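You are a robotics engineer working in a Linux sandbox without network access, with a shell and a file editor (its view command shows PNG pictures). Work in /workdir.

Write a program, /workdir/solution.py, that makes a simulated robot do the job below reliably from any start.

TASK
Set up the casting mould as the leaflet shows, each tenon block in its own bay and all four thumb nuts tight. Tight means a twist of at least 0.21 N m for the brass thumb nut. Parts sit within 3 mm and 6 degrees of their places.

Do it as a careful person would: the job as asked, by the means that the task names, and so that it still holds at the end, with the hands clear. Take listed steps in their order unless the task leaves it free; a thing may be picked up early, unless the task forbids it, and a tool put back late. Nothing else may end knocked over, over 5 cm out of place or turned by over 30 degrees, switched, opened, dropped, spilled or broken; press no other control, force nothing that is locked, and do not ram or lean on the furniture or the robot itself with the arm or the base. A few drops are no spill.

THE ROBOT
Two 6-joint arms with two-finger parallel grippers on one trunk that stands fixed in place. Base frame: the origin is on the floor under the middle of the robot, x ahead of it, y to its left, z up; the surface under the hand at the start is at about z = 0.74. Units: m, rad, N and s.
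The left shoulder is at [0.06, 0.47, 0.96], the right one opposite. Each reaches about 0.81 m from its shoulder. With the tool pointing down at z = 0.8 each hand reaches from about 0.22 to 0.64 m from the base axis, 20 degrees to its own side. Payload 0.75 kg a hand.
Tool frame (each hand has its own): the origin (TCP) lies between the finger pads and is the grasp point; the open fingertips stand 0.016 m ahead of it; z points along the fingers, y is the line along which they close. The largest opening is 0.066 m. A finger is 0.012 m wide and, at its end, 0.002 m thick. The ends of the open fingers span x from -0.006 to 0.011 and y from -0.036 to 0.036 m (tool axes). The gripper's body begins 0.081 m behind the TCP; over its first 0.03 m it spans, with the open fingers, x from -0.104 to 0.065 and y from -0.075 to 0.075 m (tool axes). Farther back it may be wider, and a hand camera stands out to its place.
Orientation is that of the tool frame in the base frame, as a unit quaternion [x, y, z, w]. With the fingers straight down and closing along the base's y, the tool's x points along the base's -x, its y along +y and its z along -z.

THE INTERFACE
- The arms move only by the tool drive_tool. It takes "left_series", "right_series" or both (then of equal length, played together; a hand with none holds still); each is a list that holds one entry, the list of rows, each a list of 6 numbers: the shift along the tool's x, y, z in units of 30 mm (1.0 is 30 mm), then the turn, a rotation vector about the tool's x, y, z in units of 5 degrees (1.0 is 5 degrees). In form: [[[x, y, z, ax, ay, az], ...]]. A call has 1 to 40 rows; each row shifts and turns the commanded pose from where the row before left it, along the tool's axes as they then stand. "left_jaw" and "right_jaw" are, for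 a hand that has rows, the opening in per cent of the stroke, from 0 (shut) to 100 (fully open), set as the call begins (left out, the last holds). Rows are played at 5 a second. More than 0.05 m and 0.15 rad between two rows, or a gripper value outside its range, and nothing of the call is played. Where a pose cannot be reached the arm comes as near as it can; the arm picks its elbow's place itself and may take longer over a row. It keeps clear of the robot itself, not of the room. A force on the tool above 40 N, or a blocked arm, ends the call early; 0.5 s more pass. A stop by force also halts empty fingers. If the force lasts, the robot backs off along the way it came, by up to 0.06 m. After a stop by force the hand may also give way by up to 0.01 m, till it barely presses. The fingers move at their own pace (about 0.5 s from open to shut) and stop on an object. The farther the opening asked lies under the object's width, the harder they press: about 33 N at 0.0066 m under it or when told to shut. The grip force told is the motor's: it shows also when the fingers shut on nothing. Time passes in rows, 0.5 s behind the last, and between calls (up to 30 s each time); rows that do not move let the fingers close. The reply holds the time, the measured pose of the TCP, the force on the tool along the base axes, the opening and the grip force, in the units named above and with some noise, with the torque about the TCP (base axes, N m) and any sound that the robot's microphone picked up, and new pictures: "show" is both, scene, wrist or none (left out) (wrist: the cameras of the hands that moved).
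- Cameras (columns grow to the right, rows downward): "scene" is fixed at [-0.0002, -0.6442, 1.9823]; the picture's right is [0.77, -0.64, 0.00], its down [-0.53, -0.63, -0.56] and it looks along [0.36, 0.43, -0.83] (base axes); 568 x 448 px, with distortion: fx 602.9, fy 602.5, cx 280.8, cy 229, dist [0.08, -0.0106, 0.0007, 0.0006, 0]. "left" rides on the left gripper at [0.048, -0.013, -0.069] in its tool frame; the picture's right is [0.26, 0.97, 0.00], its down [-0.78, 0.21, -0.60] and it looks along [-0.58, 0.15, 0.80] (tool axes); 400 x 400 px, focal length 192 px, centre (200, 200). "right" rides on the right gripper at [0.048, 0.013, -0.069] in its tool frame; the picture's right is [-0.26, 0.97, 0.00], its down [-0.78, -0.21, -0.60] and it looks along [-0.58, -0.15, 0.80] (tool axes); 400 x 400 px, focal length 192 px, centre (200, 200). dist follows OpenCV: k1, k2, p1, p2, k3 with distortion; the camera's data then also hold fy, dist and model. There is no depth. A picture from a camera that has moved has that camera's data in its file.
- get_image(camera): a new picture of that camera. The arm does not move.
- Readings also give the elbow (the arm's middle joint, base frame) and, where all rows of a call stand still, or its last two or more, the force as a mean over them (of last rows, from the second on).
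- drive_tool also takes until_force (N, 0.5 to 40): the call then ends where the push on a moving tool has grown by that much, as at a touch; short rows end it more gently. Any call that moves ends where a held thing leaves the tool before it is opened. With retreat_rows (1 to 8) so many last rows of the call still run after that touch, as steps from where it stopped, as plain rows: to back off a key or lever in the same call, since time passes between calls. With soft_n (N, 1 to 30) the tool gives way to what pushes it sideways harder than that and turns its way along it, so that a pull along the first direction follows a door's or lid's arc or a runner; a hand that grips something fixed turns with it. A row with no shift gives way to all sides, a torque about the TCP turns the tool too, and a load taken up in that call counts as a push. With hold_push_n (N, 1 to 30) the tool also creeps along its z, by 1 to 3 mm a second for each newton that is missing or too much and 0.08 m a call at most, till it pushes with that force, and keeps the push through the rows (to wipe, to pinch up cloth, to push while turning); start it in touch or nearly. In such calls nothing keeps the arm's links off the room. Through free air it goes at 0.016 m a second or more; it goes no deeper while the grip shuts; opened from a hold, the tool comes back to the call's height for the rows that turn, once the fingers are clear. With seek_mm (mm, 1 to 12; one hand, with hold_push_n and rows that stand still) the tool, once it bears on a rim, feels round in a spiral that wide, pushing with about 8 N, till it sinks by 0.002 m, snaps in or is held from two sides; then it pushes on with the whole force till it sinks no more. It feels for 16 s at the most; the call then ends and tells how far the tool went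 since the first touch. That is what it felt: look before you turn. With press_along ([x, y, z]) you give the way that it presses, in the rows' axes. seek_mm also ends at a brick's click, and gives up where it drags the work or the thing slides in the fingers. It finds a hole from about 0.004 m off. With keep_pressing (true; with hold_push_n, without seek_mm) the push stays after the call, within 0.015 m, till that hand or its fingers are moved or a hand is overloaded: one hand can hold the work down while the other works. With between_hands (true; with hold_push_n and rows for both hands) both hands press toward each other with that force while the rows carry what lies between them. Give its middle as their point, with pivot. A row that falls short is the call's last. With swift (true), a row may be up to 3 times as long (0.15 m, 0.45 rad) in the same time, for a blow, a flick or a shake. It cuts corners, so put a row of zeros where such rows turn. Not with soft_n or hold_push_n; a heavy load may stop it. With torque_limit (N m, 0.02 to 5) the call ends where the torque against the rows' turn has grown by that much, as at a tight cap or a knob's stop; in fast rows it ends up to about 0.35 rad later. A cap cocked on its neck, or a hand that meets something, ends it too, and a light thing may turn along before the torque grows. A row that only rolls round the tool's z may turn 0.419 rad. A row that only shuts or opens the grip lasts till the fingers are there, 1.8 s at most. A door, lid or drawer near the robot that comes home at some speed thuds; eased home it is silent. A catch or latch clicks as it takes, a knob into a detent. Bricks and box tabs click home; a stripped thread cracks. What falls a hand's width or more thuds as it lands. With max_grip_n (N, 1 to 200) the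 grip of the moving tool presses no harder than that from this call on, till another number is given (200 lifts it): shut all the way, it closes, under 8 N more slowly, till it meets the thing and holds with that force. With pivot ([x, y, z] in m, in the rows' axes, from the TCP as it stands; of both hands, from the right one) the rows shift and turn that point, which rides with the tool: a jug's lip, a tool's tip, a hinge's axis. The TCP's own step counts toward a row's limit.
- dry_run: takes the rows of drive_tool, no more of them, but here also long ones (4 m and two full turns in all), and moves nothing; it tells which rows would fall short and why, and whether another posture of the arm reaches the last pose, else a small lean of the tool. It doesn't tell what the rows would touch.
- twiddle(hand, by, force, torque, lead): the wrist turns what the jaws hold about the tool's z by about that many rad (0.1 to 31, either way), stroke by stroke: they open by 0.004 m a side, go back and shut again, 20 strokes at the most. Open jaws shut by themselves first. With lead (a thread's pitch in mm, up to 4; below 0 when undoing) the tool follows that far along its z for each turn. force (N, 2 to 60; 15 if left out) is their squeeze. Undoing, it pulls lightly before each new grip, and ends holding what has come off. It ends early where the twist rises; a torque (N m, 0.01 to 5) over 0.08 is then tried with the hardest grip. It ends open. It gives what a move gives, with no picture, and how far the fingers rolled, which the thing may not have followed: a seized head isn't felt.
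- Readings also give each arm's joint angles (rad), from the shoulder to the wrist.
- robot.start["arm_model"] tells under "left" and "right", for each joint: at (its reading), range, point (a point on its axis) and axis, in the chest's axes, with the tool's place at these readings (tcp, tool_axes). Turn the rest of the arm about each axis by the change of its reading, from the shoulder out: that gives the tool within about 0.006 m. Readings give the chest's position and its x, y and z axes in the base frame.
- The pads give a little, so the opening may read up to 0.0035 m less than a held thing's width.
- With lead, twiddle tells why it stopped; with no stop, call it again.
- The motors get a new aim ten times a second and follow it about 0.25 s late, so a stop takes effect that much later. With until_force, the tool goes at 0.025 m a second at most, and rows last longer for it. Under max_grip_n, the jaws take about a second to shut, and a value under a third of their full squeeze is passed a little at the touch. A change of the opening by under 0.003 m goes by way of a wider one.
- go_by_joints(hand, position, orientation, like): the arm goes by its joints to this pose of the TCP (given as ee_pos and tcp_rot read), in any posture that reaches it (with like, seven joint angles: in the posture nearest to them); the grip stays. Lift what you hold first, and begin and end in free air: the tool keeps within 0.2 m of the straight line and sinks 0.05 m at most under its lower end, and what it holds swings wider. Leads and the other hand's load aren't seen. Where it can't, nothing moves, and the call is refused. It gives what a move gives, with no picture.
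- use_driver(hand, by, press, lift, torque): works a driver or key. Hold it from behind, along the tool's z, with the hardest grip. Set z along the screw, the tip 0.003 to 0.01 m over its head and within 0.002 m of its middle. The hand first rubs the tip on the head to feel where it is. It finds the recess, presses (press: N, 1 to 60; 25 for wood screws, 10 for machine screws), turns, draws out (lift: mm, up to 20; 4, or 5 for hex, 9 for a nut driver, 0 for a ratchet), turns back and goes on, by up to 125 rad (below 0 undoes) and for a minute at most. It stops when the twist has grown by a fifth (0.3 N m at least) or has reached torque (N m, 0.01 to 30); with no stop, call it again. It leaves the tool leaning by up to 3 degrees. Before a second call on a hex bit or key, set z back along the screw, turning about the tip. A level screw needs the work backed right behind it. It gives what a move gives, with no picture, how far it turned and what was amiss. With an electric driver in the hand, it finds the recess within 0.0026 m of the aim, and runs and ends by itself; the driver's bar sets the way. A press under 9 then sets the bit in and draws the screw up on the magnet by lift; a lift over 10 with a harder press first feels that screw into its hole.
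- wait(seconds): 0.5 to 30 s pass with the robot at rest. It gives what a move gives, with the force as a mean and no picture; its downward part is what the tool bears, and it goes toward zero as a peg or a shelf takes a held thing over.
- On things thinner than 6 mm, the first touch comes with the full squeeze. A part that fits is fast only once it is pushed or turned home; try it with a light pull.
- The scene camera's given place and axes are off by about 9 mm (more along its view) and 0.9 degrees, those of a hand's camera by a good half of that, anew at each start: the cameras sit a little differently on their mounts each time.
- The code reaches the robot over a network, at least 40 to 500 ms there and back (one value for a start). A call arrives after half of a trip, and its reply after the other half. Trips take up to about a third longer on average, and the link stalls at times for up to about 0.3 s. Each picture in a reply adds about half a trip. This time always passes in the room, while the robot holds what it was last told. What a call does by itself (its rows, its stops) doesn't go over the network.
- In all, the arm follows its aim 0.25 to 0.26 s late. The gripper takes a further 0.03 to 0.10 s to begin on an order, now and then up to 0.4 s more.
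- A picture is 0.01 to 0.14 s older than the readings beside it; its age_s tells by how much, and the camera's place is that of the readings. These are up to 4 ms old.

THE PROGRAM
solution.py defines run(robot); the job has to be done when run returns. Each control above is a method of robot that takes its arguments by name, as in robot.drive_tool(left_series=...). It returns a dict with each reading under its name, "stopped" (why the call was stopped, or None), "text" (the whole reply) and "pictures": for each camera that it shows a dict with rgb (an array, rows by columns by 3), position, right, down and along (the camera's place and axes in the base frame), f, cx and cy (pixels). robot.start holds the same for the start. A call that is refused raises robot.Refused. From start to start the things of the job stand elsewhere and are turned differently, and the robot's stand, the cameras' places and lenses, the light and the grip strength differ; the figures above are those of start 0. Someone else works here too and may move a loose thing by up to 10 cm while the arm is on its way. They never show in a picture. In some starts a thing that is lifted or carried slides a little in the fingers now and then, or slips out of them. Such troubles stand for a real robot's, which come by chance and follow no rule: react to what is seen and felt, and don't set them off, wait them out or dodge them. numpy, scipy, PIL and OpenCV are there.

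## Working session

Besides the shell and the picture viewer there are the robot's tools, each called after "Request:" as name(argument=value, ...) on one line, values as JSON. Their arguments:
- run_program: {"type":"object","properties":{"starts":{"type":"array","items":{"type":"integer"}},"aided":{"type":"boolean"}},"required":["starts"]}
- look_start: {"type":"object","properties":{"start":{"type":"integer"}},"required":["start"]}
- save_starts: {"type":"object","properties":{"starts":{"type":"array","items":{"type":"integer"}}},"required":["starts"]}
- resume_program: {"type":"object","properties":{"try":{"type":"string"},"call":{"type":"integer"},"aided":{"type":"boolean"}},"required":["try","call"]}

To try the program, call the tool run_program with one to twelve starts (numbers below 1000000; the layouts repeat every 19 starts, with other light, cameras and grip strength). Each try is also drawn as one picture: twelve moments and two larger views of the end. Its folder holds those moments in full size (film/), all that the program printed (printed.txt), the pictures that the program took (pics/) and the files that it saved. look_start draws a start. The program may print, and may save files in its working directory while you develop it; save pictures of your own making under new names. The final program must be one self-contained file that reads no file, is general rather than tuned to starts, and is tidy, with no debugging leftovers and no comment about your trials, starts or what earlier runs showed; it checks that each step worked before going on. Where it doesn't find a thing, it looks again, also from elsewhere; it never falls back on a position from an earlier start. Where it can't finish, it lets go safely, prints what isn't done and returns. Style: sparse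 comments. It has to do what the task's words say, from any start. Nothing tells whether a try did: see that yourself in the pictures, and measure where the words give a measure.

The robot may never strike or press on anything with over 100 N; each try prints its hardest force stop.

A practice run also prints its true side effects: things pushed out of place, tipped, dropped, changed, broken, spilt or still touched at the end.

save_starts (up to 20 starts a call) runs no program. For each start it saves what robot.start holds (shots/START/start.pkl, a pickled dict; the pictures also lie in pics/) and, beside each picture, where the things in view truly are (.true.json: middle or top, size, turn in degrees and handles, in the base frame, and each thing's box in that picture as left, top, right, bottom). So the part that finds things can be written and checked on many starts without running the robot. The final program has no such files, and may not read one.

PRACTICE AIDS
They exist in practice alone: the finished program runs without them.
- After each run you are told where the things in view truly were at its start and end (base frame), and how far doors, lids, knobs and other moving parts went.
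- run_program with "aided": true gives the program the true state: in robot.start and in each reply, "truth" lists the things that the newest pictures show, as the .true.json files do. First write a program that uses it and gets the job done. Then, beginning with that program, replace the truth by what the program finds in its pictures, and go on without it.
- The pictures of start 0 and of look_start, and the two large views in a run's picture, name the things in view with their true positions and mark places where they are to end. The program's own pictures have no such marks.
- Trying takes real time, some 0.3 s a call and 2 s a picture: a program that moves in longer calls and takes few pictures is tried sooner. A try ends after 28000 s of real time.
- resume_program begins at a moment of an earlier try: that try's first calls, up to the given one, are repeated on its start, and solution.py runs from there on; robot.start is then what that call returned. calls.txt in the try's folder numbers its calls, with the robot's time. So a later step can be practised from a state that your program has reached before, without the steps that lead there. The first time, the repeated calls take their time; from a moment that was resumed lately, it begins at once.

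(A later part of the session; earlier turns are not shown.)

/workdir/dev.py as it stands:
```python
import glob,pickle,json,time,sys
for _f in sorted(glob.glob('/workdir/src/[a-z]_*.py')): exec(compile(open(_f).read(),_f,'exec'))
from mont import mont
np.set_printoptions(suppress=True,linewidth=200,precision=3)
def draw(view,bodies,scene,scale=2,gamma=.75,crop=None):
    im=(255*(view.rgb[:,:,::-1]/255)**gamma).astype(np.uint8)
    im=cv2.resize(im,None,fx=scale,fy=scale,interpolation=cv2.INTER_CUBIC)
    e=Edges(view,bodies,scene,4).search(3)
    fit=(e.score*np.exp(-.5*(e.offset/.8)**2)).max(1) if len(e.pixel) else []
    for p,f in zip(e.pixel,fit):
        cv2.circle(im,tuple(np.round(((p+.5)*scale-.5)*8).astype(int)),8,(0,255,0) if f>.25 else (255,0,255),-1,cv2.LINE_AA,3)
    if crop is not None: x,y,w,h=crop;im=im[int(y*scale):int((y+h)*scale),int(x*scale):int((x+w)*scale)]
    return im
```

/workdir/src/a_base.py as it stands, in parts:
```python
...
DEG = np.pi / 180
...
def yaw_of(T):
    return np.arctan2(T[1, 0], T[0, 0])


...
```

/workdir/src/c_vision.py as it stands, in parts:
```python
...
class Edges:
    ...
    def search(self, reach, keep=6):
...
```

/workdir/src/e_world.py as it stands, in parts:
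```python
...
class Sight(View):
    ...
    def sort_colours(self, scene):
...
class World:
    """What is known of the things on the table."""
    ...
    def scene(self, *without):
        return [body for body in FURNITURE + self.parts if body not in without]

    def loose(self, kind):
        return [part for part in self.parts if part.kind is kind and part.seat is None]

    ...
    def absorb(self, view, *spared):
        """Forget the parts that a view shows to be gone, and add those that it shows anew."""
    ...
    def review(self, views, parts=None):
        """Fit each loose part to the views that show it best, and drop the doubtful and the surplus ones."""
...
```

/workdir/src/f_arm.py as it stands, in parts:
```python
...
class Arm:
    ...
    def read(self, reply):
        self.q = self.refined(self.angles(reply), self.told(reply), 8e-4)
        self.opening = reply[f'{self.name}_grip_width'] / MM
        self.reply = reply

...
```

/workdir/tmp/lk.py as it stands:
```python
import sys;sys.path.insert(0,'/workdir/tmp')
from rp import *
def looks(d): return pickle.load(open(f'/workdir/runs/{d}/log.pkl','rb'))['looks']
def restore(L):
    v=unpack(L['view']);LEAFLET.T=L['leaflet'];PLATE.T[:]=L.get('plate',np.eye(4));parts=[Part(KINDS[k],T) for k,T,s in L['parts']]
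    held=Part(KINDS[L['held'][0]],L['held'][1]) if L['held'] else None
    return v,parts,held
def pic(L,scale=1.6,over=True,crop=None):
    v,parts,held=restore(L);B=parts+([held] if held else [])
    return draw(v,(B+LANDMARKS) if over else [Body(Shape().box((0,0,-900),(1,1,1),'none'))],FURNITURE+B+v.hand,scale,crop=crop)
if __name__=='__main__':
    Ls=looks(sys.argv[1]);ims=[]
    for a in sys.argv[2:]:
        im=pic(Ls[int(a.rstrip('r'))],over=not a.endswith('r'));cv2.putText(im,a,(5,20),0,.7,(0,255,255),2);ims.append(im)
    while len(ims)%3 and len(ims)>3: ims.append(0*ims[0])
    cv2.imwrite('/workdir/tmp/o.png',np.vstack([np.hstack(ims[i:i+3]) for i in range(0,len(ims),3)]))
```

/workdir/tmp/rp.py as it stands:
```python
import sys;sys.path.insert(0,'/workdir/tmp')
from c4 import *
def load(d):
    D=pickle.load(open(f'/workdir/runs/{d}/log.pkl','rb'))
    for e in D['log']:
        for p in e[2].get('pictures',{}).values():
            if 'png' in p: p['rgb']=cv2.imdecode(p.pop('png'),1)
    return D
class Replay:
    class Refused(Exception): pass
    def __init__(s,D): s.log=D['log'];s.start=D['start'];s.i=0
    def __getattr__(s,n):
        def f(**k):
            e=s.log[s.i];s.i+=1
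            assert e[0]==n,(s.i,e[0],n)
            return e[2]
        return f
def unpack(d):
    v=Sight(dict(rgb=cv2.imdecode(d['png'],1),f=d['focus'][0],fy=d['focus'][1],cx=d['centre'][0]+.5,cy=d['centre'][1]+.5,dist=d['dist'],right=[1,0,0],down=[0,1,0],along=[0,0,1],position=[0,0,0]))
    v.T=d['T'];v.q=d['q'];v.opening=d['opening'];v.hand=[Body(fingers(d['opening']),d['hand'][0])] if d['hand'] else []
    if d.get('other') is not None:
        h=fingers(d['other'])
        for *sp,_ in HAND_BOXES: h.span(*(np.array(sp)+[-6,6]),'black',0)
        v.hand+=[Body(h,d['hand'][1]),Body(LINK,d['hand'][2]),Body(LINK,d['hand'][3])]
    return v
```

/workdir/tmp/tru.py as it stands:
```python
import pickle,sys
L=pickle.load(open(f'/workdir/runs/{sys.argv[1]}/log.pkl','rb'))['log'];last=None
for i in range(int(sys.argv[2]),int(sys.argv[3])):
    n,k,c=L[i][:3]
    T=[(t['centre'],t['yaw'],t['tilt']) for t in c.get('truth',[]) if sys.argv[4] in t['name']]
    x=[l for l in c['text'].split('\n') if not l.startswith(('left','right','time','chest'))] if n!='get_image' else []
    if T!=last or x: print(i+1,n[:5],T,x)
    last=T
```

```bash
cd /workdir; sed -n 60,276p src/c_vision.py
```

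```text
def outline(body, view, pitch):
    """Points on a body's lines, about `pitch` pixels apart: rows of point, tangent, weight, is-a-recess."""
    shape = body.shape
    eye = apply(inv(body.T), view.T[:3, 3])
    lines, rows = list(shape.lines), [np.zeros((0, 8))]
    for centre, radius, half, _, weight in shape.cylinders:
        to_eye = (eye - centre)[:2]
        if weight and norm(to_eye) > radius:
            for side in (-1, 1):
                a = np.arctan2(to_eye[1], to_eye[0]) + side * np.arccos(radius / norm(to_eye))
                point = centre + radius * np.array([np.cos(a), np.sin(a), 0])
                lines.append((point - half * UP, point + half * UP, weight, 0))
    if lines:
        a, b, weight, dark = (np.array(column) for column in zip(*lines))
        way = unit(b - a)
        first, last = ((a - eye) * way).sum(1), ((b - eye) * way).sum(1)
        foot = a - first[:, None] * way
        distance = np.maximum(norm(foot - eye, axis=1), 1e-6)
        first = np.arctan2(first, distance) + 1.5 / view.focus[0]
        last = np.arctan2(last, distance) - 1.5 / view.focus[0]
        count = np.ceil((last - first) * view.focus[0] / pitch - 0.3).clip(0).astype(int)
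        k = np.repeat(np.arange(len(a)), count)
        share = (np.arange(len(k)) - (np.cumsum(count) - count)[k] + 0.5) / count[k]
        points = foot[k] + way[k] * (distance[k] * np.tan(first[k] + share * (last - first)[k]))[:, None]
        rows.append(np.column_stack([points, way[k], weight[k], dark[k]]))
    for centre, radius, weight, dark in shape.rings:
        count = int(np.clip(2 * np.pi * radius * view.focus[0] / norm(centre - eye) / pitch * 1.3, 8, 80))
        a = np.arange(count) * 2 * np.pi / count
        c, s, one = np.cos(a), np.sin(a), np.ones(count)
        rows.append(np.column_stack([centre + radius * np.column_stack([c, s, 0 * c]), -s, c, 0 * c,
                                     weight * one, dark * one]))
    rows = np.vstack(rows)
    rows[:, :3], rows[:, 3:6] = apply(body.T, rows[:, :3]), rows[:, 3:6] @ body.T[:3, :3].T
    return rows


def contrast_space(log_step):
    """A step of log colour with hue weighted above brightness."""
    mean = log_step.mean(-1, keepdims=True)
    return 0.6 * mean + 2.0 * (log_step - mean)


class Edges:
    """Visible model edge points of some bodies, and the picture's edges found across each of them."""

    def __init__(self, view, bodies, scene, pitch=5.0):
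        parts = [outline(body, view, pitch) for body in bodies]
        rows = np.vstack(parts)
        index = np.repeat(np.arange(len(parts)), [len(p) for p in parts])
        eye = view.T[:3, 3]
        pixel = view.project(rows[:, :3])
        along = view.project(rows[:, :3] + 1e-4 * rows[:, 3:6]) - pixel
        depth = (rows[:, :3] - eye) @ view.T[:3, 2]
        seen = view.inside(pixel) & (depth > 0.015) & (norm(along, axis=1) > 1.5e-5 * view.focus[0] / np.abs(depth))
        rows, index, pixel, along, depth = rows[seen], index[seen], pixel[seen], unit(along[seen]), depth[seen]
        across = along @ [[0, 1], [-1, 0]]
        count = len(rows)
        offsets = np.array([-0.05, 0.05, -1.7, 1.7])[:, None, None]
        probes = view.rays(pixel + offsets * across) if count else np.zeros((0, 3))
        hit, stuff, normal, _ = cast(scene, eye, probes)
        hit, stuff, normal = hit.reshape(4, count), stuff.reshape(4, count), normal.reshape(4, count, 3)
        with np.errstate(invalid='ignore'):
            step = np.abs(hit[0] - hit[1]) > 2 * MM
        real = (stuff[0] != stuff[1]) | ((normal[0] * normal[1]).sum(1) < 0.8) | step | (rows[:, 7] > 0)
        seen = real & (hit[:2].min(0) > depth * 0.992 - 0.3 * MM)
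        black = MATERIAL['black']
        own = (stuff[:2] == black).any(0) & (np.abs(hit[:2].min(0) - depth) < 2 * MM)
        seen &= own | ~(stuff[2:] == black).any(0)
        shade = LOG_COLOUR[stuff[2:]] + np.log(0.62 + 0.38 * normal[2:, :, 2:].clip(-0.5, 1))
        expect = contrast_space(shade[1] - shade[0])
        recess = rows[:, 7] > 0
        inward = view.project(rows[:, :3] + 1e-4 * np.cross(UP, rows[:, 3:6])) - pixel
        expect[recess] = -0.12 * np.sign((inward * across).sum(1))[recess, None]
        expect[(stuff[2:] == 0).any(0)] = 0
        folded = ((normal[:2] * normal[2:]).sum(2) < 0.5).any(0) & (stuff[:2] > 0).all(0)
        crowded = (stuff[:2] != stuff[2:]).any(0) | folded
        scale = view.focus[0] / depth[seen]
        self.view, self.grain = view, 1 + 2 * int(0.5 * bodies[0].shape.grain * scale.max(initial=0) + 0.25)
        self.slack = np.maximum(SLACK * scale, 1)[:, None]
        self.point, self.index, self.pixel = rows[seen, :3], index[seen], pixel[seen]
        self.along, self.across, self.expect = along[seen], across[seen], expect[seen]
        self.weight = (rows[:, 6] * np.where(crowded, 0.35, 1.0))[seen]
        steps = np.eye(3)[:, None] * 1e-5
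        self.slope = ((view.project(self.point + steps) - self.pixel) * self.across).sum(2).T / 1e-5

    def jacobian(self, centre):
        """Pixels that each point moves across its edge for a nudge about `centre`."""
        return np.hstack([self.slope, np.cross(self.point - centre, self.slope)])

    def search(self, reach, keep=6):
        s = np.arange(-reach - 2.5, reach + 2.6, 0.5)
        if not len(self.pixel):
            self.offset = self.score = np.zeros((0, keep))
            return self
        line = self.pixel[:, None] + s[:, None] * self.across[:, None]
        profile = sum(self.view.colours(line + t * self.along[:, None], self.grain) for t in (-1.2, 0, 1.2)) / 3
        change = norm(profile[:, 2:] - profile[:, :-2], axis=2)
        before, here, after = change[:, 2:-4], change[:, 3:-3], change[:, 4:-2]
        step = contrast_space(np.log(profile[:, 8:] + 12) - np.log(profile[:, :-8] + 12))
        size, wanted = norm(step, axis=2), norm(self.expect, axis=1)[:, None]
        cosine = (unit(step) * unit(self.expect)[:, None]).sum(2)
        trust = (wanted / 0.35).clip(0, 1)
        match = trust * ((cosine + 0.3) / 1.3).clip(0, 1) ** 2 + (1 - trust) * (0.5 + 0.4 * cosine * (wanted > 0.05))
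        strong = size ** 2 / (size ** 2 + (0.06 + 0.3 * wanted) ** 2)
        peak = (here >= before) & (here > after) & (here > 2.0) & self.view.inside(line[:, 4:-4], 1)
        score = peak * match * strong
        offset = s[4:-4] + 0.25 * (before - after) / np.minimum(before - 2 * here + after, -1e-6)
        best = np.argsort(-score, axis=1)[:, :keep]
        self.score = np.take_along_axis(score, best, 1)
        self.offset = np.where(self.score > 0, np.take_along_axis(offset, best, 1), 0)
        return self

    def support(self):
        """How well each point lies on an edge of the picture, from 0 to 1."""
        self.search(3)
        return (self.score * np.exp(-0.5 * (self.offset / self.slack / 0.8) ** 2)).max(1, initial=0)


def solve_edges(J, offset, score, weight, mean, cov, widely, starts=3):
    """The step that lays the model's edges on the picture's: step, information, mean support."""
    root = np.linalg.cholesky(cov)
    K = J @ root
    centre = np.linalg.solve(root, mean)
    size = np.sqrt(np.average((K ** 2).sum(1), weights=weight))

    def support(x, sigma):
        return score * np.exp(-0.5 * ((offset - (K @ x)[:, None]) / sigma) ** 2)

    guesses, blur = [np.zeros(len(mean))], min(size, 1.6)
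    if size > 2.0 and widely:
        blur = max(1.5, size / 7)
        cells = np.arange(-48, 48.1, 0.75)
        table = (score[..., None] * np.exp(-0.5 * ((offset[..., None] - cells) / blur) ** 2)).max(1) * weight[:, None]
        some = np.arange(len(K))[::max(1, len(K) // 400)]
        swarm = centre + 1.2 * RANDOM.standard_normal((2500, len(mean)))
        for jitter in (0.35, 0.15, 0):
            cell = ((swarm @ K[some].T + 48) / 0.75 + 0.5).astype(int).clip(0, len(cells) - 1)
            merit = table[some, cell].sum(1) / weight[some].sum() - 0.003 * ((swarm - centre) ** 2).sum(1)
            best = swarm[np.argsort(-merit)[:40]]
            swarm = np.vstack([best, np.repeat(best, 25, 0) + jitter * RANDOM.standard_normal((1000, len(mean)))])
        for x in best:
            if len(guesses) <= starts and all(np.std(K @ (x - g)) > 1.5 for g in guesses):
                guesses.append(x)
    results = []
    for x in guesses:
        for sigma in np.r_[np.geomspace(max(blur, 0.7), 0.55, 7), 0.55, 0.55]:
            share = support(x, sigma)
            share /= share.sum(1, keepdims=True) + 0.12
            w = weight * EDGE_WORTH / sigma ** 2
            info = (K.T * (w * share.sum(1))) @ K
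            x = np.linalg.solve(info + np.eye(len(x)), K.T @ (w * (share * offset).sum(1)) + centre)
        fit = support(x, 0.8).max(1)
        results.append((np.average(fit, weights=weight) - 0.003 * ((x - centre) ** 2).sum(), x, info, fit))
    _, x, info, fit = max(results, key=lambda r: r[0])
    back = np.linalg.inv(root)
    return root @ x, back.T @ info @ back, fit


def search_reach(J, cov):
    return float(np.clip(np.ceil(2.5 * np.sqrt(np.percentile(((J @ cov) * J).sum(1), 80))), 3, 45))


def locate_camera(view, scene, cov, play=1e-3, fitted=()):
    """Refine view.T against the tray and the plate, which may have slid by `play` mm with the parts fitted to it.

    Gives information and support."""
    start, plate, level = view.T.copy(), PLATE.T.copy(), np.eye(6)[[0, 1, 5]]
    held = [inv(start) @ body.T for body in view.hand]
    now = cov = block_diag(cov, level @ spread(play, 0.4 * play) @ level.T)
    for attempt in range(5):
        for part in fitted:
            part.T = part.seat.T
        edges = Edges(view, [*LANDMARKS, *fitted], scene + view.hand)
        if len(edges.point) < 25:
            PLATE.T[:] = plate
            return np.zeros((6, 6)), 0.0
        on_plate = edges.index > 0
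        edges.weight[edges.index >= len(LANDMARKS)] *= 0.25
        J = np.hstack([-edges.jacobian(view.T[:3, 3]), edges.jacobian(PLATE.T[:3, 3]) @ level.T * on_plate[:, None]])
        edges.search(search_reach(J, now))
        back = np.r_[gap(view.T, start), level @ gap(PLATE.T, plate)]
        step, info, fit = solve_edges(J, edges.offset, edges.score, edges.weight, back, cov, attempt == 0)
        view.T, PLATE.T[:] = nudged(view.T, step[:6]), nudged(PLATE.T, step[6:] @ level)
        for body, grip in zip(view.hand, held):
            body.T = view.T @ grip
        moved = np.std(J @ step)
        now = cov * min(1.0, (1.2 + 0.2 * moved) ** 2 / np.mean(((J @ cov) * J).sum(1)))
        if moved < 0.35:
            break
    if fit @ on_plate < 25:
        PLATE.T[:] = plate
    unsure = np.linalg.inv(info[6:, 6:] + np.linalg.inv(cov[6:, 6:]))
    return info[:6, :6] - info[:6, 6:] @ unsure @ info[6:, :6], float(np.average(fit, weights=edges.weight))


def locate_body(body, views, scene, cov):
    """Refine body.T against its edges in the views. Gives its covariance and the support."""
    start, now = body.T.copy(), cov
    for attempt in range(5):
        found = [Edges(view, [body], scene + view.hand, 3.0) for view in views]
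        J = np.vstack([edges.jacobian(body.T[:3, 3]) for edges in found])
        if len(J) < 8:
            body.T = start
            return cov, 0.0
        reach = min(search_reach(J, now), 24)
        found = [edges.search(reach) for edges in found]
        offset, score, weight, slack = (np.concatenate([getattr(edges, name) for edges in found])
                                        for name in ('offset', 'score', 'weight', 'slack'))
        step, info, fit = solve_edges(J / slack, offset / slack, score, weight, gap(body.T, start), cov, attempt == 0)
        body.T = nudged(body.T, step)
        moved = np.std(J @ step)
        now = cov * min(1.0, (1.2 + 0.2 * moved) ** 2 / np.mean(((J @ cov) * J).sum(1)))
        if moved < 0.3:
            break
    return np.linalg.inv(np.linalg.inv(cov) + info), float(np.average(fit, weights=weight))
```

```bash
cd /workdir/tmp; export OPENBLAS_NUM_THREADS=1; cat > ln1.py <<'EOF'
from lk import *
import time
Ls=looks('042_start1900')
def setup(ns):
    V=[]
    for n in ns:
        v,parts,held=restore(Ls[n]);V.append(v)
    W=World();W.parts=parts
    for p,(k,T,s) in zip(parts,Ls[ns[-1]]['parts']): p.seat=s or None
    for v in V: v.sort_colours(W.scene())
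    return W,V
W,V=setup([84,85])
print([(p.kind.name,(p.T[:3,3]*1e3).round()) for p in W.parts if not p.seat and p.kind in(BAY_WALL,NUT)])
def desc(T): return '%s tilt%.0f yaw%.0f pitch%.0f'%((T[:3,3]*1e3).round(1),np.degrees(np.arccos(np.clip(T[2,2],-1,1))),yaw_of(T)/DEG,np.degrees(np.arcsin(T[2,0])))
import c1
g=sys.modules['c1'].__dict__
lb=locate_body
for rep in range(4):
    W,V=setup([84,85]);W.parts=[p for p in W.parts if p.seat or p.kind is not BAY_WALL]
    t=time.time();W.absorb(V[0]);print('one',[(desc(p.T),round(p.fit,2)) for p in W.loose(BAY_WALL)])
    W.absorb(V[1]);print('two',[(desc(p.T),round(p.fit,2)) for p in W.loose(BAY_WALL)])
    W.review(V,W.loose(BAY_WALL));print('rev',[(desc(p.T),round(p.fit,2)) for p in W.loose(BAY_WALL)],time.time()-t)
ims=[draw(v,W.loose(BAY_WALL),W.scene()+v.hand,1.5) for v in V]
ev=[cv2.cvtColor(cv2.resize(((v.hues['pale']+1)*127).astype(np.uint8),(600,600)),cv2.COLOR_GRAY2BGR) for v in V]
cv2.imwrite('/workdir/tmp/o.png',np.vstack([np.hstack(ims),np.hstack(ev)]))
EOF
cd /workdir; python3 tmp/ln1.py; python3 tmp/tru.py 042_start1900 338 352 "bay wall" | cut -c1-400
```

```text
[('thumb nut', array([-161.,   88.,   -4.])), ('thumb nut', array([-178.,  -32.,   -4.])), ('thumb nut', array([ -57., -251.,    8.])), ('thumb nut', array([ 189., -340.,   -1.])), ('bay wall', array([-127.,  155.,   -8.]))]
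one [('[-126.8  156.5    0.6] tilt78 yaw89 pitch-6', 0.55)]
two [('[-126.4  154.9   -1.5] tilt78 yaw89 pitch-5', 0.54)]
rev [('[-126.2  153.9   -3.7] tilt78 yaw89 pitch-4', 0.57)] 2.1454105377197266
one [('[-126.6  154.3   -4.4] tilt81 yaw89 pitch-3', 0.66)]
two [('[-126.1  153.5   -5.8] tilt81 yaw90 pitch-2', 0.62)]
rev [('[-126.1  153.1   -6.2] tilt81 yaw90 pitch-2', 0.63)] 2.0434892177581787
one [('[-128.7  154.1    1.9] tilt87 yaw-90 pitch1', 0.58)]
two [('[-128.8  153.1    2.3] tilt87 yaw-90 pitch1', 0.46)]
rev [('[-128.8  153.     2.4] tilt86 yaw-90 pitch1', 0.47)] 2.0562102794647217
one [('[-128.7  154.8    1.8] tilt87 yaw-90 pitch1', 0.58)]
two [('[-128.7  153.     2.2] tilt87 yaw-90 pitch1', 0.47)]
rev [('[-126.8  153.8   -3.6] tilt87 yaw89 pitch-2', 0.53)] 2.2271933555603027
339 drive [([0.565, 0.023, 0.795], -90.0, 0), ([0.519, 0.022, 0.795], 90.0, 0), ([0.521, 0.214, 0.81], -96.0, 91), ([0.473, 0.022, 0.795], -89.0, 0)] []
340 drive [([0.565, 0.023, 0.795], -90.0, 0), ([0.519, 0.022, 0.795], 90.0, 0), ([0.366, 0.174, 0.758], -90.0, 46), ([0.473, 0.022, 0.795], -89.0, 0)] ['heard: thud', 'stopped in row 8 (left hand): the held thing left the tool; the commanded pose is now the measured one']
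```

View /workdir/tmp/o.png

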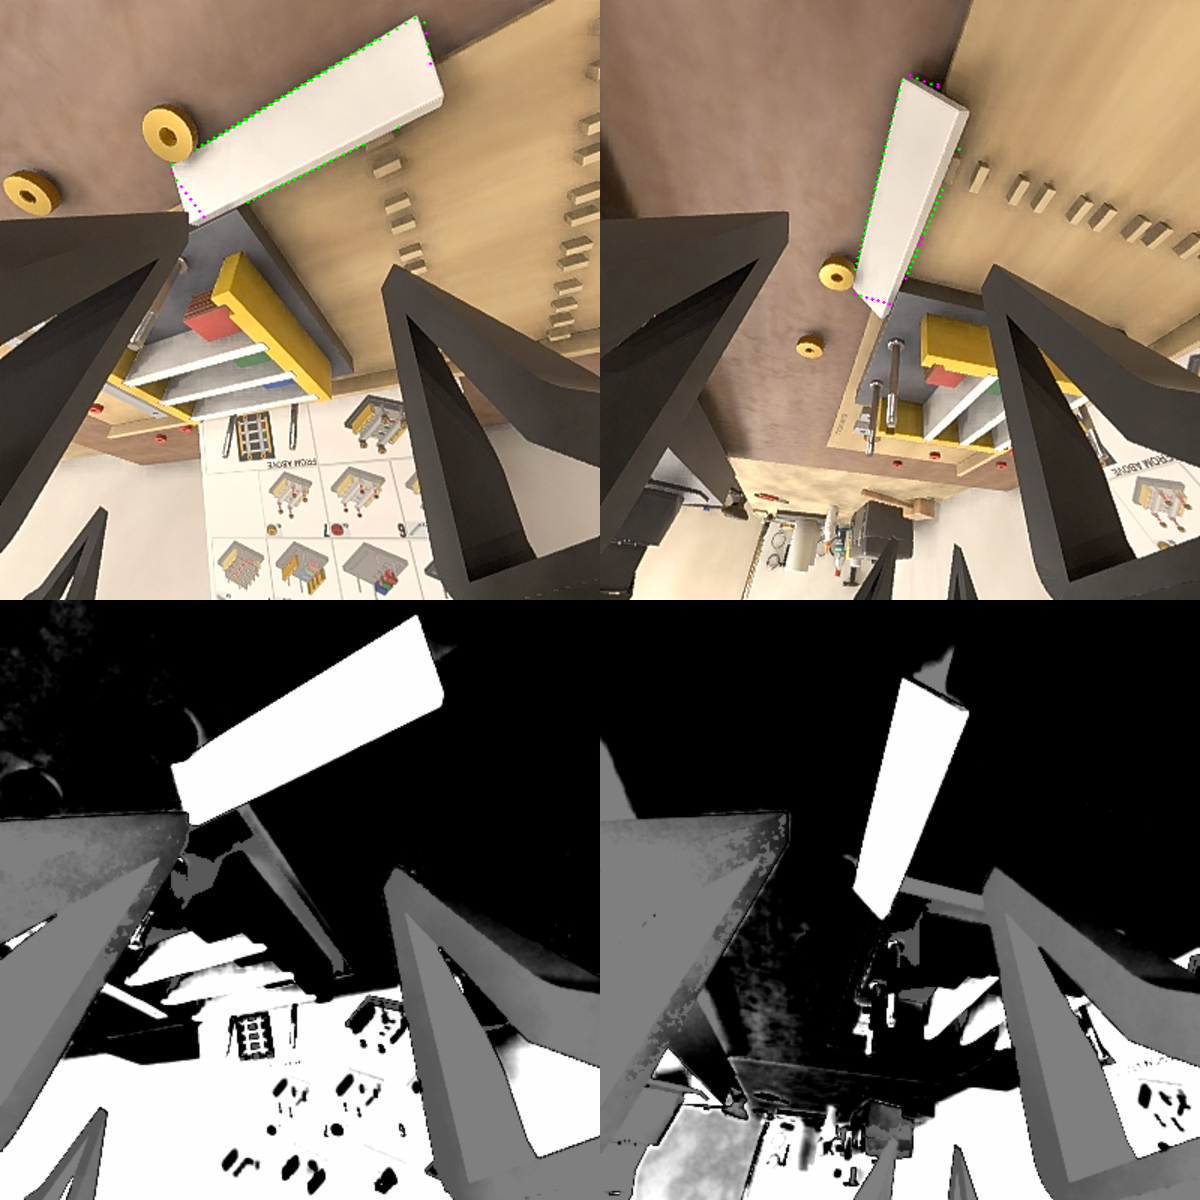

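```bash
cd /workdir; cat tmp/x_drop.py tmp/full.py; for d in runs/036_* runs/038_* runs/04[012]_*; do python3 - $d <<'EOF'
import sys,re
L=open(sys.argv[1]+'/trace.txt').read().split('\n');last='';out=[]
for i,l in enumerate(L):
    if ' plan ' in l: last=l.split(' plan ')[1].split('[')[0].strip()
    if 'TROUBLE' in l and ('left the tool' in l or 'slipped' in l) and not any('DROP' in x or 'practice' in x for x in L[max(0,i-3):i+1]):
        m=re.search(r'row (\d+)',l);prev=L[i-1].split(None,2)[2][:14]
        out.append('%s:%s r%s'%(l.split()[0],last,m and m.group(1)))
print(sys.argv[1][5:],out)
EOF
done; grep -h -c "left the tool" runs/039_*/printed.txt | tr '\n' ' '
```

```text
G['cap']=4600
_move,_follow=Job.move,Arm.follow
def move(job,arm,end,jaw=None):
    G['carry']=bool(arm.held)
    try: return _move(job,arm,end,jaw)
    finally: G['carry']=False
def follow(arm,path,jaw=None,**k):
    rng=G['rng']
    if G.get('carry') and arm.held and len(path)>=4 and G['drops']<6 and G['R'].time<3000 and rng.random()<0.2:
        G['carry']=False;G['drops']+=1
        n=max(1,int(round(len(path)*min(1,rng.uniform(0.25,1.1)))))
        _follow(arm,path[:n],jaw,**k)
        T=arm.tool()@arm.grip;note('DROP',arm.held.kind.name,mm(T[:3,3],0))
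        arm.set_jaw(min(66,arm.width+12),2);arm.set_jaw(0,2)
        raise Trouble('dropped for practice')
    return _follow(arm,path,jaw,**k)
Job.move,Arm.follow=move,follow
def body(job):
    G['rng']=np.random.default_rng(int(abs(sum(job.robot.start['left_ee_pos']))*1e5)+int(job.robot.start['pictures']['left']['rgb'].sum()%1000));G['drops']=0
    job.survey()
    job.to_do0=job.to_do
    job.to_do=lambda:[t for t in job.to_do0() if t[0]==job.fill]
    job.assemble()
    snap(job,'end')
    job.withdraw()
def run(robot): session(robot,body)
G['cap']=4300
def body(job):
    if not RESUME: job.survey()
    job.assemble()
    snap(job,'end')
    job.withdraw(); job.report()
def run(robot): session(robot,body)
036_start57 []
036_start59 []
036_start61 []
036_start62 []
036_start64 []
036_start66 []
036_start68 []
036_start70 ['228:red tenon block r7']
036_start71 []
036_start72 ['154:end wall rNone']
036_start73 ['183:end wall rNone', '288:bay wall r8', '928:thumb nut r9']
036_start74 ['36:blue tenon block r5', '644:thumb nut r9']
038_start45 []
038_start47 []
038_start49 []
038_start52 ['39:blue tenon block r8']
038_start53 ['371:clamp bar rNone']
038_start56 ['218:end wall rNone', '860:thumb nut rNone']
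038_start58 ['247:bay wall rNone']
038_start60 []
038_start63 []
038_start65 ['345:bay wall rNone']
038_start67 []
038_start69 []
040_start1901 []
040_start1902 []
040_start1906 []
040_start1907 []
041_start1901 []
041_start1902 []
041_start1906 []
041_start1907 []
042_start1900 ['340:bay wall r8']
042_start1902 ['238:end wall rNone']
042_start1904 []
042_start1905 []
042_start1906 []
042_start1907 ['37:blue tenon block r5', '119:blue tenon block r5', '532:clamp bar rNone']
042_start1908 []
042_start1909 []
042_start1910 []
042_start1911 ['185:end wall r6', '243:end wall rNone']
042_start1913 ['38:blue tenon block r8']
042_start1915 ['140:red tenon block r5', '203:end wall rNone', '256:end wall rNone', '328:bay wall rNone', '370:bay wall rNone', '2242:bay wall r5']
0 1 0 1 1 0 0 0 3 0 0 0 
```

```bash
cd /workdir; cat tmp/fake.py | head -60; sed -n 95,156p src/b_shapes.py; cat tmp/pl1.py | head -30
```

```text
# smoke test without the simulator: replays a survey, then pretends that the arm follows and shows blank pictures
from rp import *
                continue
            d = d[:, some]
            for centre, axes, half, stuff in shape.boxes:
                way = axes.T @ d
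                enter, far = slab((o - centre) @ axes, way, half)
                keep(enter.max(0), far, lambda h: -np.sign(way[:, h].T) * np.eye(3)[enter[:, h].argmax(0)],
                     stuff, R @ axes)
            for centre, radius, half, stuff, _ in shape.cylinders:
                e = o - centre
                a, b = d[0] ** 2 + d[1] ** 2, e[0] * d[0] + e[1] * d[1]
                root = np.sqrt(b * b - a * (e[0] ** 2 + e[1] ** 2 - radius ** 2))
                side, cap = (-b - root) / a, -e[2] / d[2] - half / np.abs(d[2])
                far = np.minimum((-b + root) / a, -e[2] / d[2] + half / np.abs(d[2]))
                keep(np.maximum(side, cap), far,
                     lambda h: np.where((side[h] > cap[h])[:, None],
                                        (e + d[:, h].T * side[h, None]) * [1, 1, 0] / radius,
                                        -np.sign(d[2, h])[:, None] * UP), stuff, R)
            for planes, stuff in shape.hulls:
                rate = planes[:, :3] @ d
                t = -(planes[:, :3] @ o + planes[:, 3])[:, None] / rate
                enter = np.where(rate < 0, t, -np.inf)
                keep(enter.max(0), np.where(rate > 0, t, np.inf).min(0),
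                     lambda h: planes[enter[:, h].argmax(0), :3], stuff, R)
    return depth, material, normal, owner


def outside(excess):
    """Signed distance from a solid, given how far a point lies beyond its half sizes."""
    return norm(excess.clip(0), axis=-1) + excess.max(-1).clip(max=0)


def clearance(points, bodies, most=0.03):
    """Least signed distance between the points and the bodies, up to `most`."""
    points = points.reshape(-1, 3)
    if not len(points) or not bodies:
        return most
    low, high, T = points.min(0), points.max(0), np.array([body.T for body in bodies])
    middles = np.einsum('ni,nij->nj', (low + high) / 2 - T[:, :3, 3], T[:, :3, :3])
    reaches = (high - low) / 2 @ np.abs(T[:, :3, :3]) + max(most, 0)
    near = middles + reaches > [body.shape.low for body in bodies]
    near &= middles - reaches < [body.shape.high for body in bodies]
    for body in itertools.compress(bodies, near.all(1)):
        shape = body.shape
        local = (points - body.T[:3, 3]) @ body.T[:3, :3]
        local = local[((local > shape.low - max(most, 0)) & (local < shape.high + max(most, 0))).all(1)]
        if len(local):
            for centre, axes, half, _ in shape.boxes:
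                most = min(most, outside(np.abs((local - centre) @ axes) - half).min())
            for centre, radius, half, _, _ in shape.cylinders:
                e = local - centre
                most = min(most, outside(np.column_stack([np.hypot(e[:, 0], e[:, 1]) - radius,
                                                          np.abs(e[:, 2]) - half])).min())
            for planes, _ in shape.hulls:
                most = min(most, (local @ planes[:, :3].T + planes[:, 3]).max(1).min())
    return most


def level_under(point, bodies):
    """Height of the first surface below a point."""
    return point[2] - cast(bodies, point, -UP[None])[0][0]


from sn import *
from lk import *
import re
rng=np.random.default_rng(1)
def inspect_looks(run):
    out=[];arm=False
    for l in open(f'/workdir/runs/{run}/trace.txt'):
        if l.endswith(' recover\n'): arm=True
        m=re.search(r'look#(\d+) ',l)
        if arm and m and 'held' not in l: out.append(int(m.group(1)));arm=False
    return out
for run in sys.argv[1:]:
    N=inspect_looks(run)
    if not N: continue
    D=pickle.load(open(f'/workdir/runs/{run}/log.pkl','rb'));job=restore_job(run)
    for n in N[:5]:
        L=D['looks'][n];v,parts,held=restore(L);w=int(L['arm']=='right');arm=job.arms[w];arm.errors=D['log'][L['call']][4][w][1];arm.held=None
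        true=PLATE.T.copy();ns=sum(s for *_,s in L['parts']);extra=v.hand[1:]
        seated=[p for p,(k,T,s) in zip(parts,L['parts']) if s]
        for p in seated: p.seat=Seat(p.kind,inv(true)@p.T,0)
        fitted=[p for p in seated if p.kind not in BLOCKS+[WASHER]] if sum(p.kind is BAR for p in seated)==2 else []
        res=[]
        for d in [(0,0,0)]+([tuple(rng.uniform(-1,1,3)*[28,28,11]) for _ in range(3)] if '041' not in run else []):
            PLATE.T[:]=true@placed(d[0],d[1],0,d[2])
            for p in seated: p.T=p.seat.T
            t=time.time();job.seek_plate(arm,v,FURNITURE+parts+extra,fitted);f=arm.place_view(v,FURNITURE+parts+extra,8,fitted)[1]
            g=gap(true,PLATE.T);res.append('%s f%.2f %.0fs'%(np.r_[g[:2]*1e3,g[5]/DEG].round().astype(int).tolist(),f,time.time()-t))
        print(run[4:],n,'seated',ns,' | '.join(res),flush=True)
```

```bash
cd /workdir; sed -n 60,215p src/f_arm.py; sed -n 1,45p src/c_vision.py; sed -n 1,32p src/b_shapes.py
```

```text
    room = np.minimum(q - LOWER, UPPER - q)
    cost = ((1 - room / [0.3, 0.12, 0.6, 0.8, 0.5, 0.8]).clip(0) ** 2 * [1, 1, 2.4, 1, 1, 1]).sum(-1)
    return np.where(room.min(-1) > 0, cost + 0.03 * (q[..., 3] ** 2 + q[..., 5] ** 2), np.inf)


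def lag(q, way):
    """How far the soft joints come to rest from their aim, given the way each last moved."""
    reach = np.hypot(*chain(q)[0][3, :2])
    sag = np.array([0, 0.036 * reach, 0.009, 0, 0, 0])
    return sag - way * np.array([0.004, 0.027 * reach, 0.008, 0.004, 0.004, 0.004])


def ramp(start, end, step=0.045):
    """Joint angles, row by row, that ease from one posture to another."""
    samples = [forward(start + share * (end - start)) for share in np.linspace(0, 1, 7)]
    steps = np.array([gap(a, b) for a, b in zip(samples, samples[1:])])
    count = 6 * max(norm(steps[:, :3], axis=1).max() / step, norm(steps[:, 3:], axis=1).max() / (3 * step))
    count = int(np.ceil(count))
    shares = np.cumsum(np.r_[0.5, np.ones(count - 1), 0.5]) / count if count > 1 else [1.0]
    return [start + share * (end - start) for share in shares]


class Arm:
    """One arm. It learns from its camera how far its true pose lies from its readings."""

    PRIOR = np.r_[[1.7 * DEG] * 6, 20 * MM, 20 * MM, 5 * MM, [0.7 * DEG] * 3, [4 * MM] * 3, [0.4 * DEG] * 3]

    def __init__(self, robot, name):
        self.robot, self.name = robot, name
        self.signs = np.array([-1, 1, 1, -1, 1, -1]) if name == 'left' else np.ones(6)
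        start = robot.start
        self.shoulder = pose(self.told(start)[:3, 3] - forward(self.angles(start))[:3, 3])
        # The camera's place is told with a small, fixed offset from that of the tool.
        tool, camera = self.told(start), View(start['pictures'][name]).T
        self.mount = pose(np.array([47.8, 12.7 * self.signs[0], -69.3]) * MM, (inv(tool) @ camera)[:3, :3])
        self.offset = gap(camera, tool @ self.mount)[:3]
        self.origin, self.drift = self.shoulder, np.eye(4)
        self.errors, self.cov, self.fixes = np.zeros(18), np.diag(self.PRIOR ** 2), []
        self.held = self.hold = self.grip = self.width = None
        self.read(start)
        self.lose_aim()

    def lose_aim(self):
        self.aim, self.wanted, self.way, self.unanchored = self.q, self.q, np.zeros(6), np.inf
        self.trim, self.landings = np.zeros(6), 0

    def told(self, reply):
        return pose(reply[f'{self.name}_ee_pos'], Rotation.from_quat(reply[f'{self.name}_tcp_rot']).as_matrix())

    def angles(self, reply):
        return np.array(reply[f'{self.name}_joint angles'])[[0, 1, 3, 4, 5, 6]] * self.signs

    def read(self, reply):
        self.q = self.refined(self.angles(reply), self.told(reply), 8e-4)
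        self.opening = reply[f'{self.name}_grip_width'] / MM
        self.reply = reply

    def refined(self, q, told, doubt):
        """Joint angles that agree better with the told pose of the tool, which is read more finely."""
        points, axes, T = chain(q)
        weight = 1 / np.repeat([1e-4, 7e-4], 3)
        J = np.hstack([np.cross(axes, T[:3, 3] - points), axes]).T * weight[:, None]
        return q + np.linalg.solve(J.T @ J + np.eye(6) / doubt ** 2, J.T @ (gap(self.shoulder @ T, told) * weight))

    @property
    def base(self):
        return nudged(self.origin, self.errors[6:12])

    def tool(self, q=None):
        return self.drift @ self.base @ forward((self.q if q is None else q) + self.errors[:6])

    def solve(self, T):
        return joints_for(inv(self.drift @ self.base) @ T) - self.errors[:6]

    def links(self, q):
        """Poses of the upper arm and the forearm, each with its z along it."""
        points, axes, _ = chain(q + self.errors[:6])
        ways = unit(points[2:4] - points[1:3])
        return [self.base @ pose(start, np.column_stack([np.cross(axes[1], way), axes[1], way]))
                for start, way in zip(points[1:3], ways)]

    def bodies(self, q=None):
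        """The arm as it stands in the other arm's way and sight."""
        q = self.q if q is None else q
        return [Body(hand_shape(self.opening), self.tool(q))] + [Body(LINK, T) for T in self.links(q)]

    def camera(self, q):
        """The camera's expected pose and how it depends on the errors."""
        base = self.base
        points, axes, T = chain(q + self.errors[:6])
        tool = base @ T
        camera = tool @ nudged(self.mount, self.errors[12:])
        axes, eye = axes @ base[:3, :3].T, camera[:3, 3]
        J = np.zeros((6, 18))
        J[:, :6] = np.hstack([np.cross(axes, eye - apply(base, points)), axes]).T
        J[:, 6:12] = np.eye(6)
        J[:3, 9:12] = np.cross(np.eye(3), eye - base[:3, 3]).T
        J[:3, 12:15] = J[3:, 15:] = tool[:3, :3]
        return camera, J

    def learn(self):
        for _ in range(3):
            info, pull = np.diag(self.PRIOR ** -2), -self.errors / self.PRIOR ** 2
            for q, seen, weight in self.fixes:
                camera, J = self.camera(q)
                miss = gap(camera, seen)
                doubt = np.linalg.inv(np.eye(6) + weight @ J @ self.cov @ J.T) @ weight
                weight = weight / (1 + (miss @ doubt @ miss / 25) ** 2)
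                info, pull = info + J.T @ weight @ J, pull + J.T @ weight @ miss
            self.errors = self.errors + np.linalg.solve(info, pull)
            self.cov = np.linalg.inv(info)

    def place_view(self, view, scene, play=1e-3, fitted=()):
        """Put a view of this hand where the readings and the landmarks say. Gives information and support."""
        view.T, J = self.camera(view.q)
        tool = self.base @ forward(view.q + self.errors[:6])
        view.hand = [Body(fingers(view.opening), tool)]
        if self.held:
            view.hand.append(Body(self.held.shape, tool @ self.grip))
        expected, plate = view.T, PLATE.T.copy()
        info, fit = locate_camera(view, scene, 2 * J @ self.cov @ J.T + spread(0.5, 0.1), play, fitted)
        if fit < (0.24 if fitted else 0.3):
            for body in view.hand:
                body.T = expected @ inv(view.T) @ body.T
            view.T, PLATE.T[:], info = expected, plate, 0 * info
        return info, fit

    def add_fix(self, view, info):
        if info.any():
            weight = np.linalg.inv(np.eye(6) + info @ spread(0.3, 0.05)) @ info
            others = [fix for fix in self.fixes[10:] if norm(fix[0] - view.q) > 0.1]
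            self.fixes = self.fixes[:10] + others[-40:] + [(view.q, view.T.copy(), weight)]
            self.learn()

    def calibrate(self, views):
        """Find the errors from scratch, beginning with the view that fits best. Gives how many views agree."""
        ranked = sorted(views, key=lambda view: -self.place_view(view, FURNITURE)[1])
        for first in range(3):
            self.errors, self.cov, self.fixes = np.zeros(18), np.diag(self.PRIOR ** 2), []
            for view in ranked[first:] + ranked[:first]:
                self.add_fix(view, self.place_view(view, FURNITURE)[0])
            if len(self.fixes) > 0.7 * len(views):
                break
        self.fixes = []
        found = [(view, self.place_view(view, FURNITURE)[0]) for view in views]
        self.cov = np.diag(self.PRIOR ** 2)
        for view, info in found:
            self.add_fix(view, info)
        return len(self.fixes)

    def rows(self, path):
        """Rows for drive_tool, each with the posture that it aims at."""
        rows, last = [], self.aim
        for q in path:
            step = gap(forward(last), forward(q))
            parts = int(max(norm(step[:3]) / 0.047, norm(step[3:]) / 0.14)) + 1

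# ---------------------------------------------------------------- fitting models to pictures

EDGE_WORTH = 0.25
SLACK = 0.8 * MM


class View:
    """A picture and the camera's pose T (x right, y down, z along)."""

    def __init__(self, picture):
        self.rgb = picture['rgb'].astype(np.float32)
        self.smooth = cv2.GaussianBlur(self.rgb, (0, 0), 0.6)
        self.focus = np.array([picture['f'], picture.get('fy', picture['f'])])
        self.centre = np.array([picture['cx'], picture['cy']]) - 0.5
        self.dist = np.array(picture.get('dist', np.zeros(5)), float)
        axes = np.column_stack([picture['right'], picture['down'], picture['along']])
        self.T = pose(picture['position'], Rotation.from_matrix(axes).as_matrix())
        self.size = np.array(self.rgb.shape[1::-1])
        self.hand, self.hues, self.filtered = [], {}, {1: self.smooth}

    def project(self, points):
        local = (np.asarray(points) - self.T[:3, 3]) @ self.T[:3, :3]
        xy = local[..., :2] / np.maximum(local[..., 2:], 1e-4)
        if self.dist.any():
            k1, k2, p1, p2, k3 = self.dist
            xy = xy.clip(-1.2, 1.2)
            x, y = xy[..., 0], xy[..., 1]
            r = x * x + y * y
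            scale = 1 + r * (k1 + r * (k2 + r * k3))
            xy = np.stack([x * scale + 2 * p1 * x * y + p2 * (r + 2 * x * x),
                           y * scale + p1 * (r + 2 * y * y) + 2 * p2 * x * y], -1)
        return xy * self.focus + self.centre

    def rays(self, pixels):
        xy = (np.reshape(pixels, (-1, 2)) - self.centre) / self.focus
        if self.dist.any():
            xy = cv2.undistortPoints(xy[:, None], np.eye(3), self.dist)[:, 0]
        return np.column_stack([xy, np.ones(len(xy))]) @ self.T[:3, :3].T

    def on_level(self, pixels, z):
        rays = self.rays(pixels)
        return self.T[:3, 3] + rays * (z - self.T[2, 3]) / rays[:, 2:]

    def inside(self, pixels, border=3):

# ---------------------------------------------------------------- solids

COLOURS = {
    'none': (100, 100, 100), 'table': (108, 80, 64), 'tray': (165, 135, 88), 'plate': (72, 74, 79),
    'white': (200, 198, 192), 'yellow': (200, 155, 35), 'alu': (148, 150, 152), 'red': (175, 62, 54),
    'green': (72, 115, 68), 'blue': (62, 88, 160), 'brass': (160, 120, 42), 'black': (28, 28, 28),
    'shank': (55, 50, 46), 'steel': (140, 135, 130), 'paper': (190, 186, 178)}
MATERIAL = {name: k for k, name in enumerate(COLOURS)}
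LOG_COLOUR = np.log(np.array(list(COLOURS.values()), float) + 12)
CORNERS = np.array(list(itertools.product((-1, 1), repeat=3)))
BOX_EDGES = [(i, j) for i in range(8) for j in range(i) if (CORNERS[i] != CORNERS[j]).sum() == 1]


class Shape:
    """Boxes, upright cylinders and convex hulls in one frame, with the lines that show in a picture.

    `grain` is the width in mm of any stripes on the surface."""

    def __init__(self, grain=0.0):
        self.boxes, self.cylinders, self.hulls, self.grain = [], [], [], grain * MM
        self.lines, self.rings = [], []
        self.low, self.high = np.full(3, np.inf), np.full(3, -np.inf)

    def grow(self, points):
        self.low, self.high = np.minimum(self.low, points.min(0)), np.maximum(self.high, points.max(0))

    def box(self, centre, size, material, weight=1.0, R=np.eye(3)):
        centre, half = np.array(centre) * MM, np.array(size) * MM / 2
        self.boxes.append((centre, R, half, MATERIAL[material]))
        corners = centre + (CORNERS * half) @ R.T
        self.grow(corners)
```

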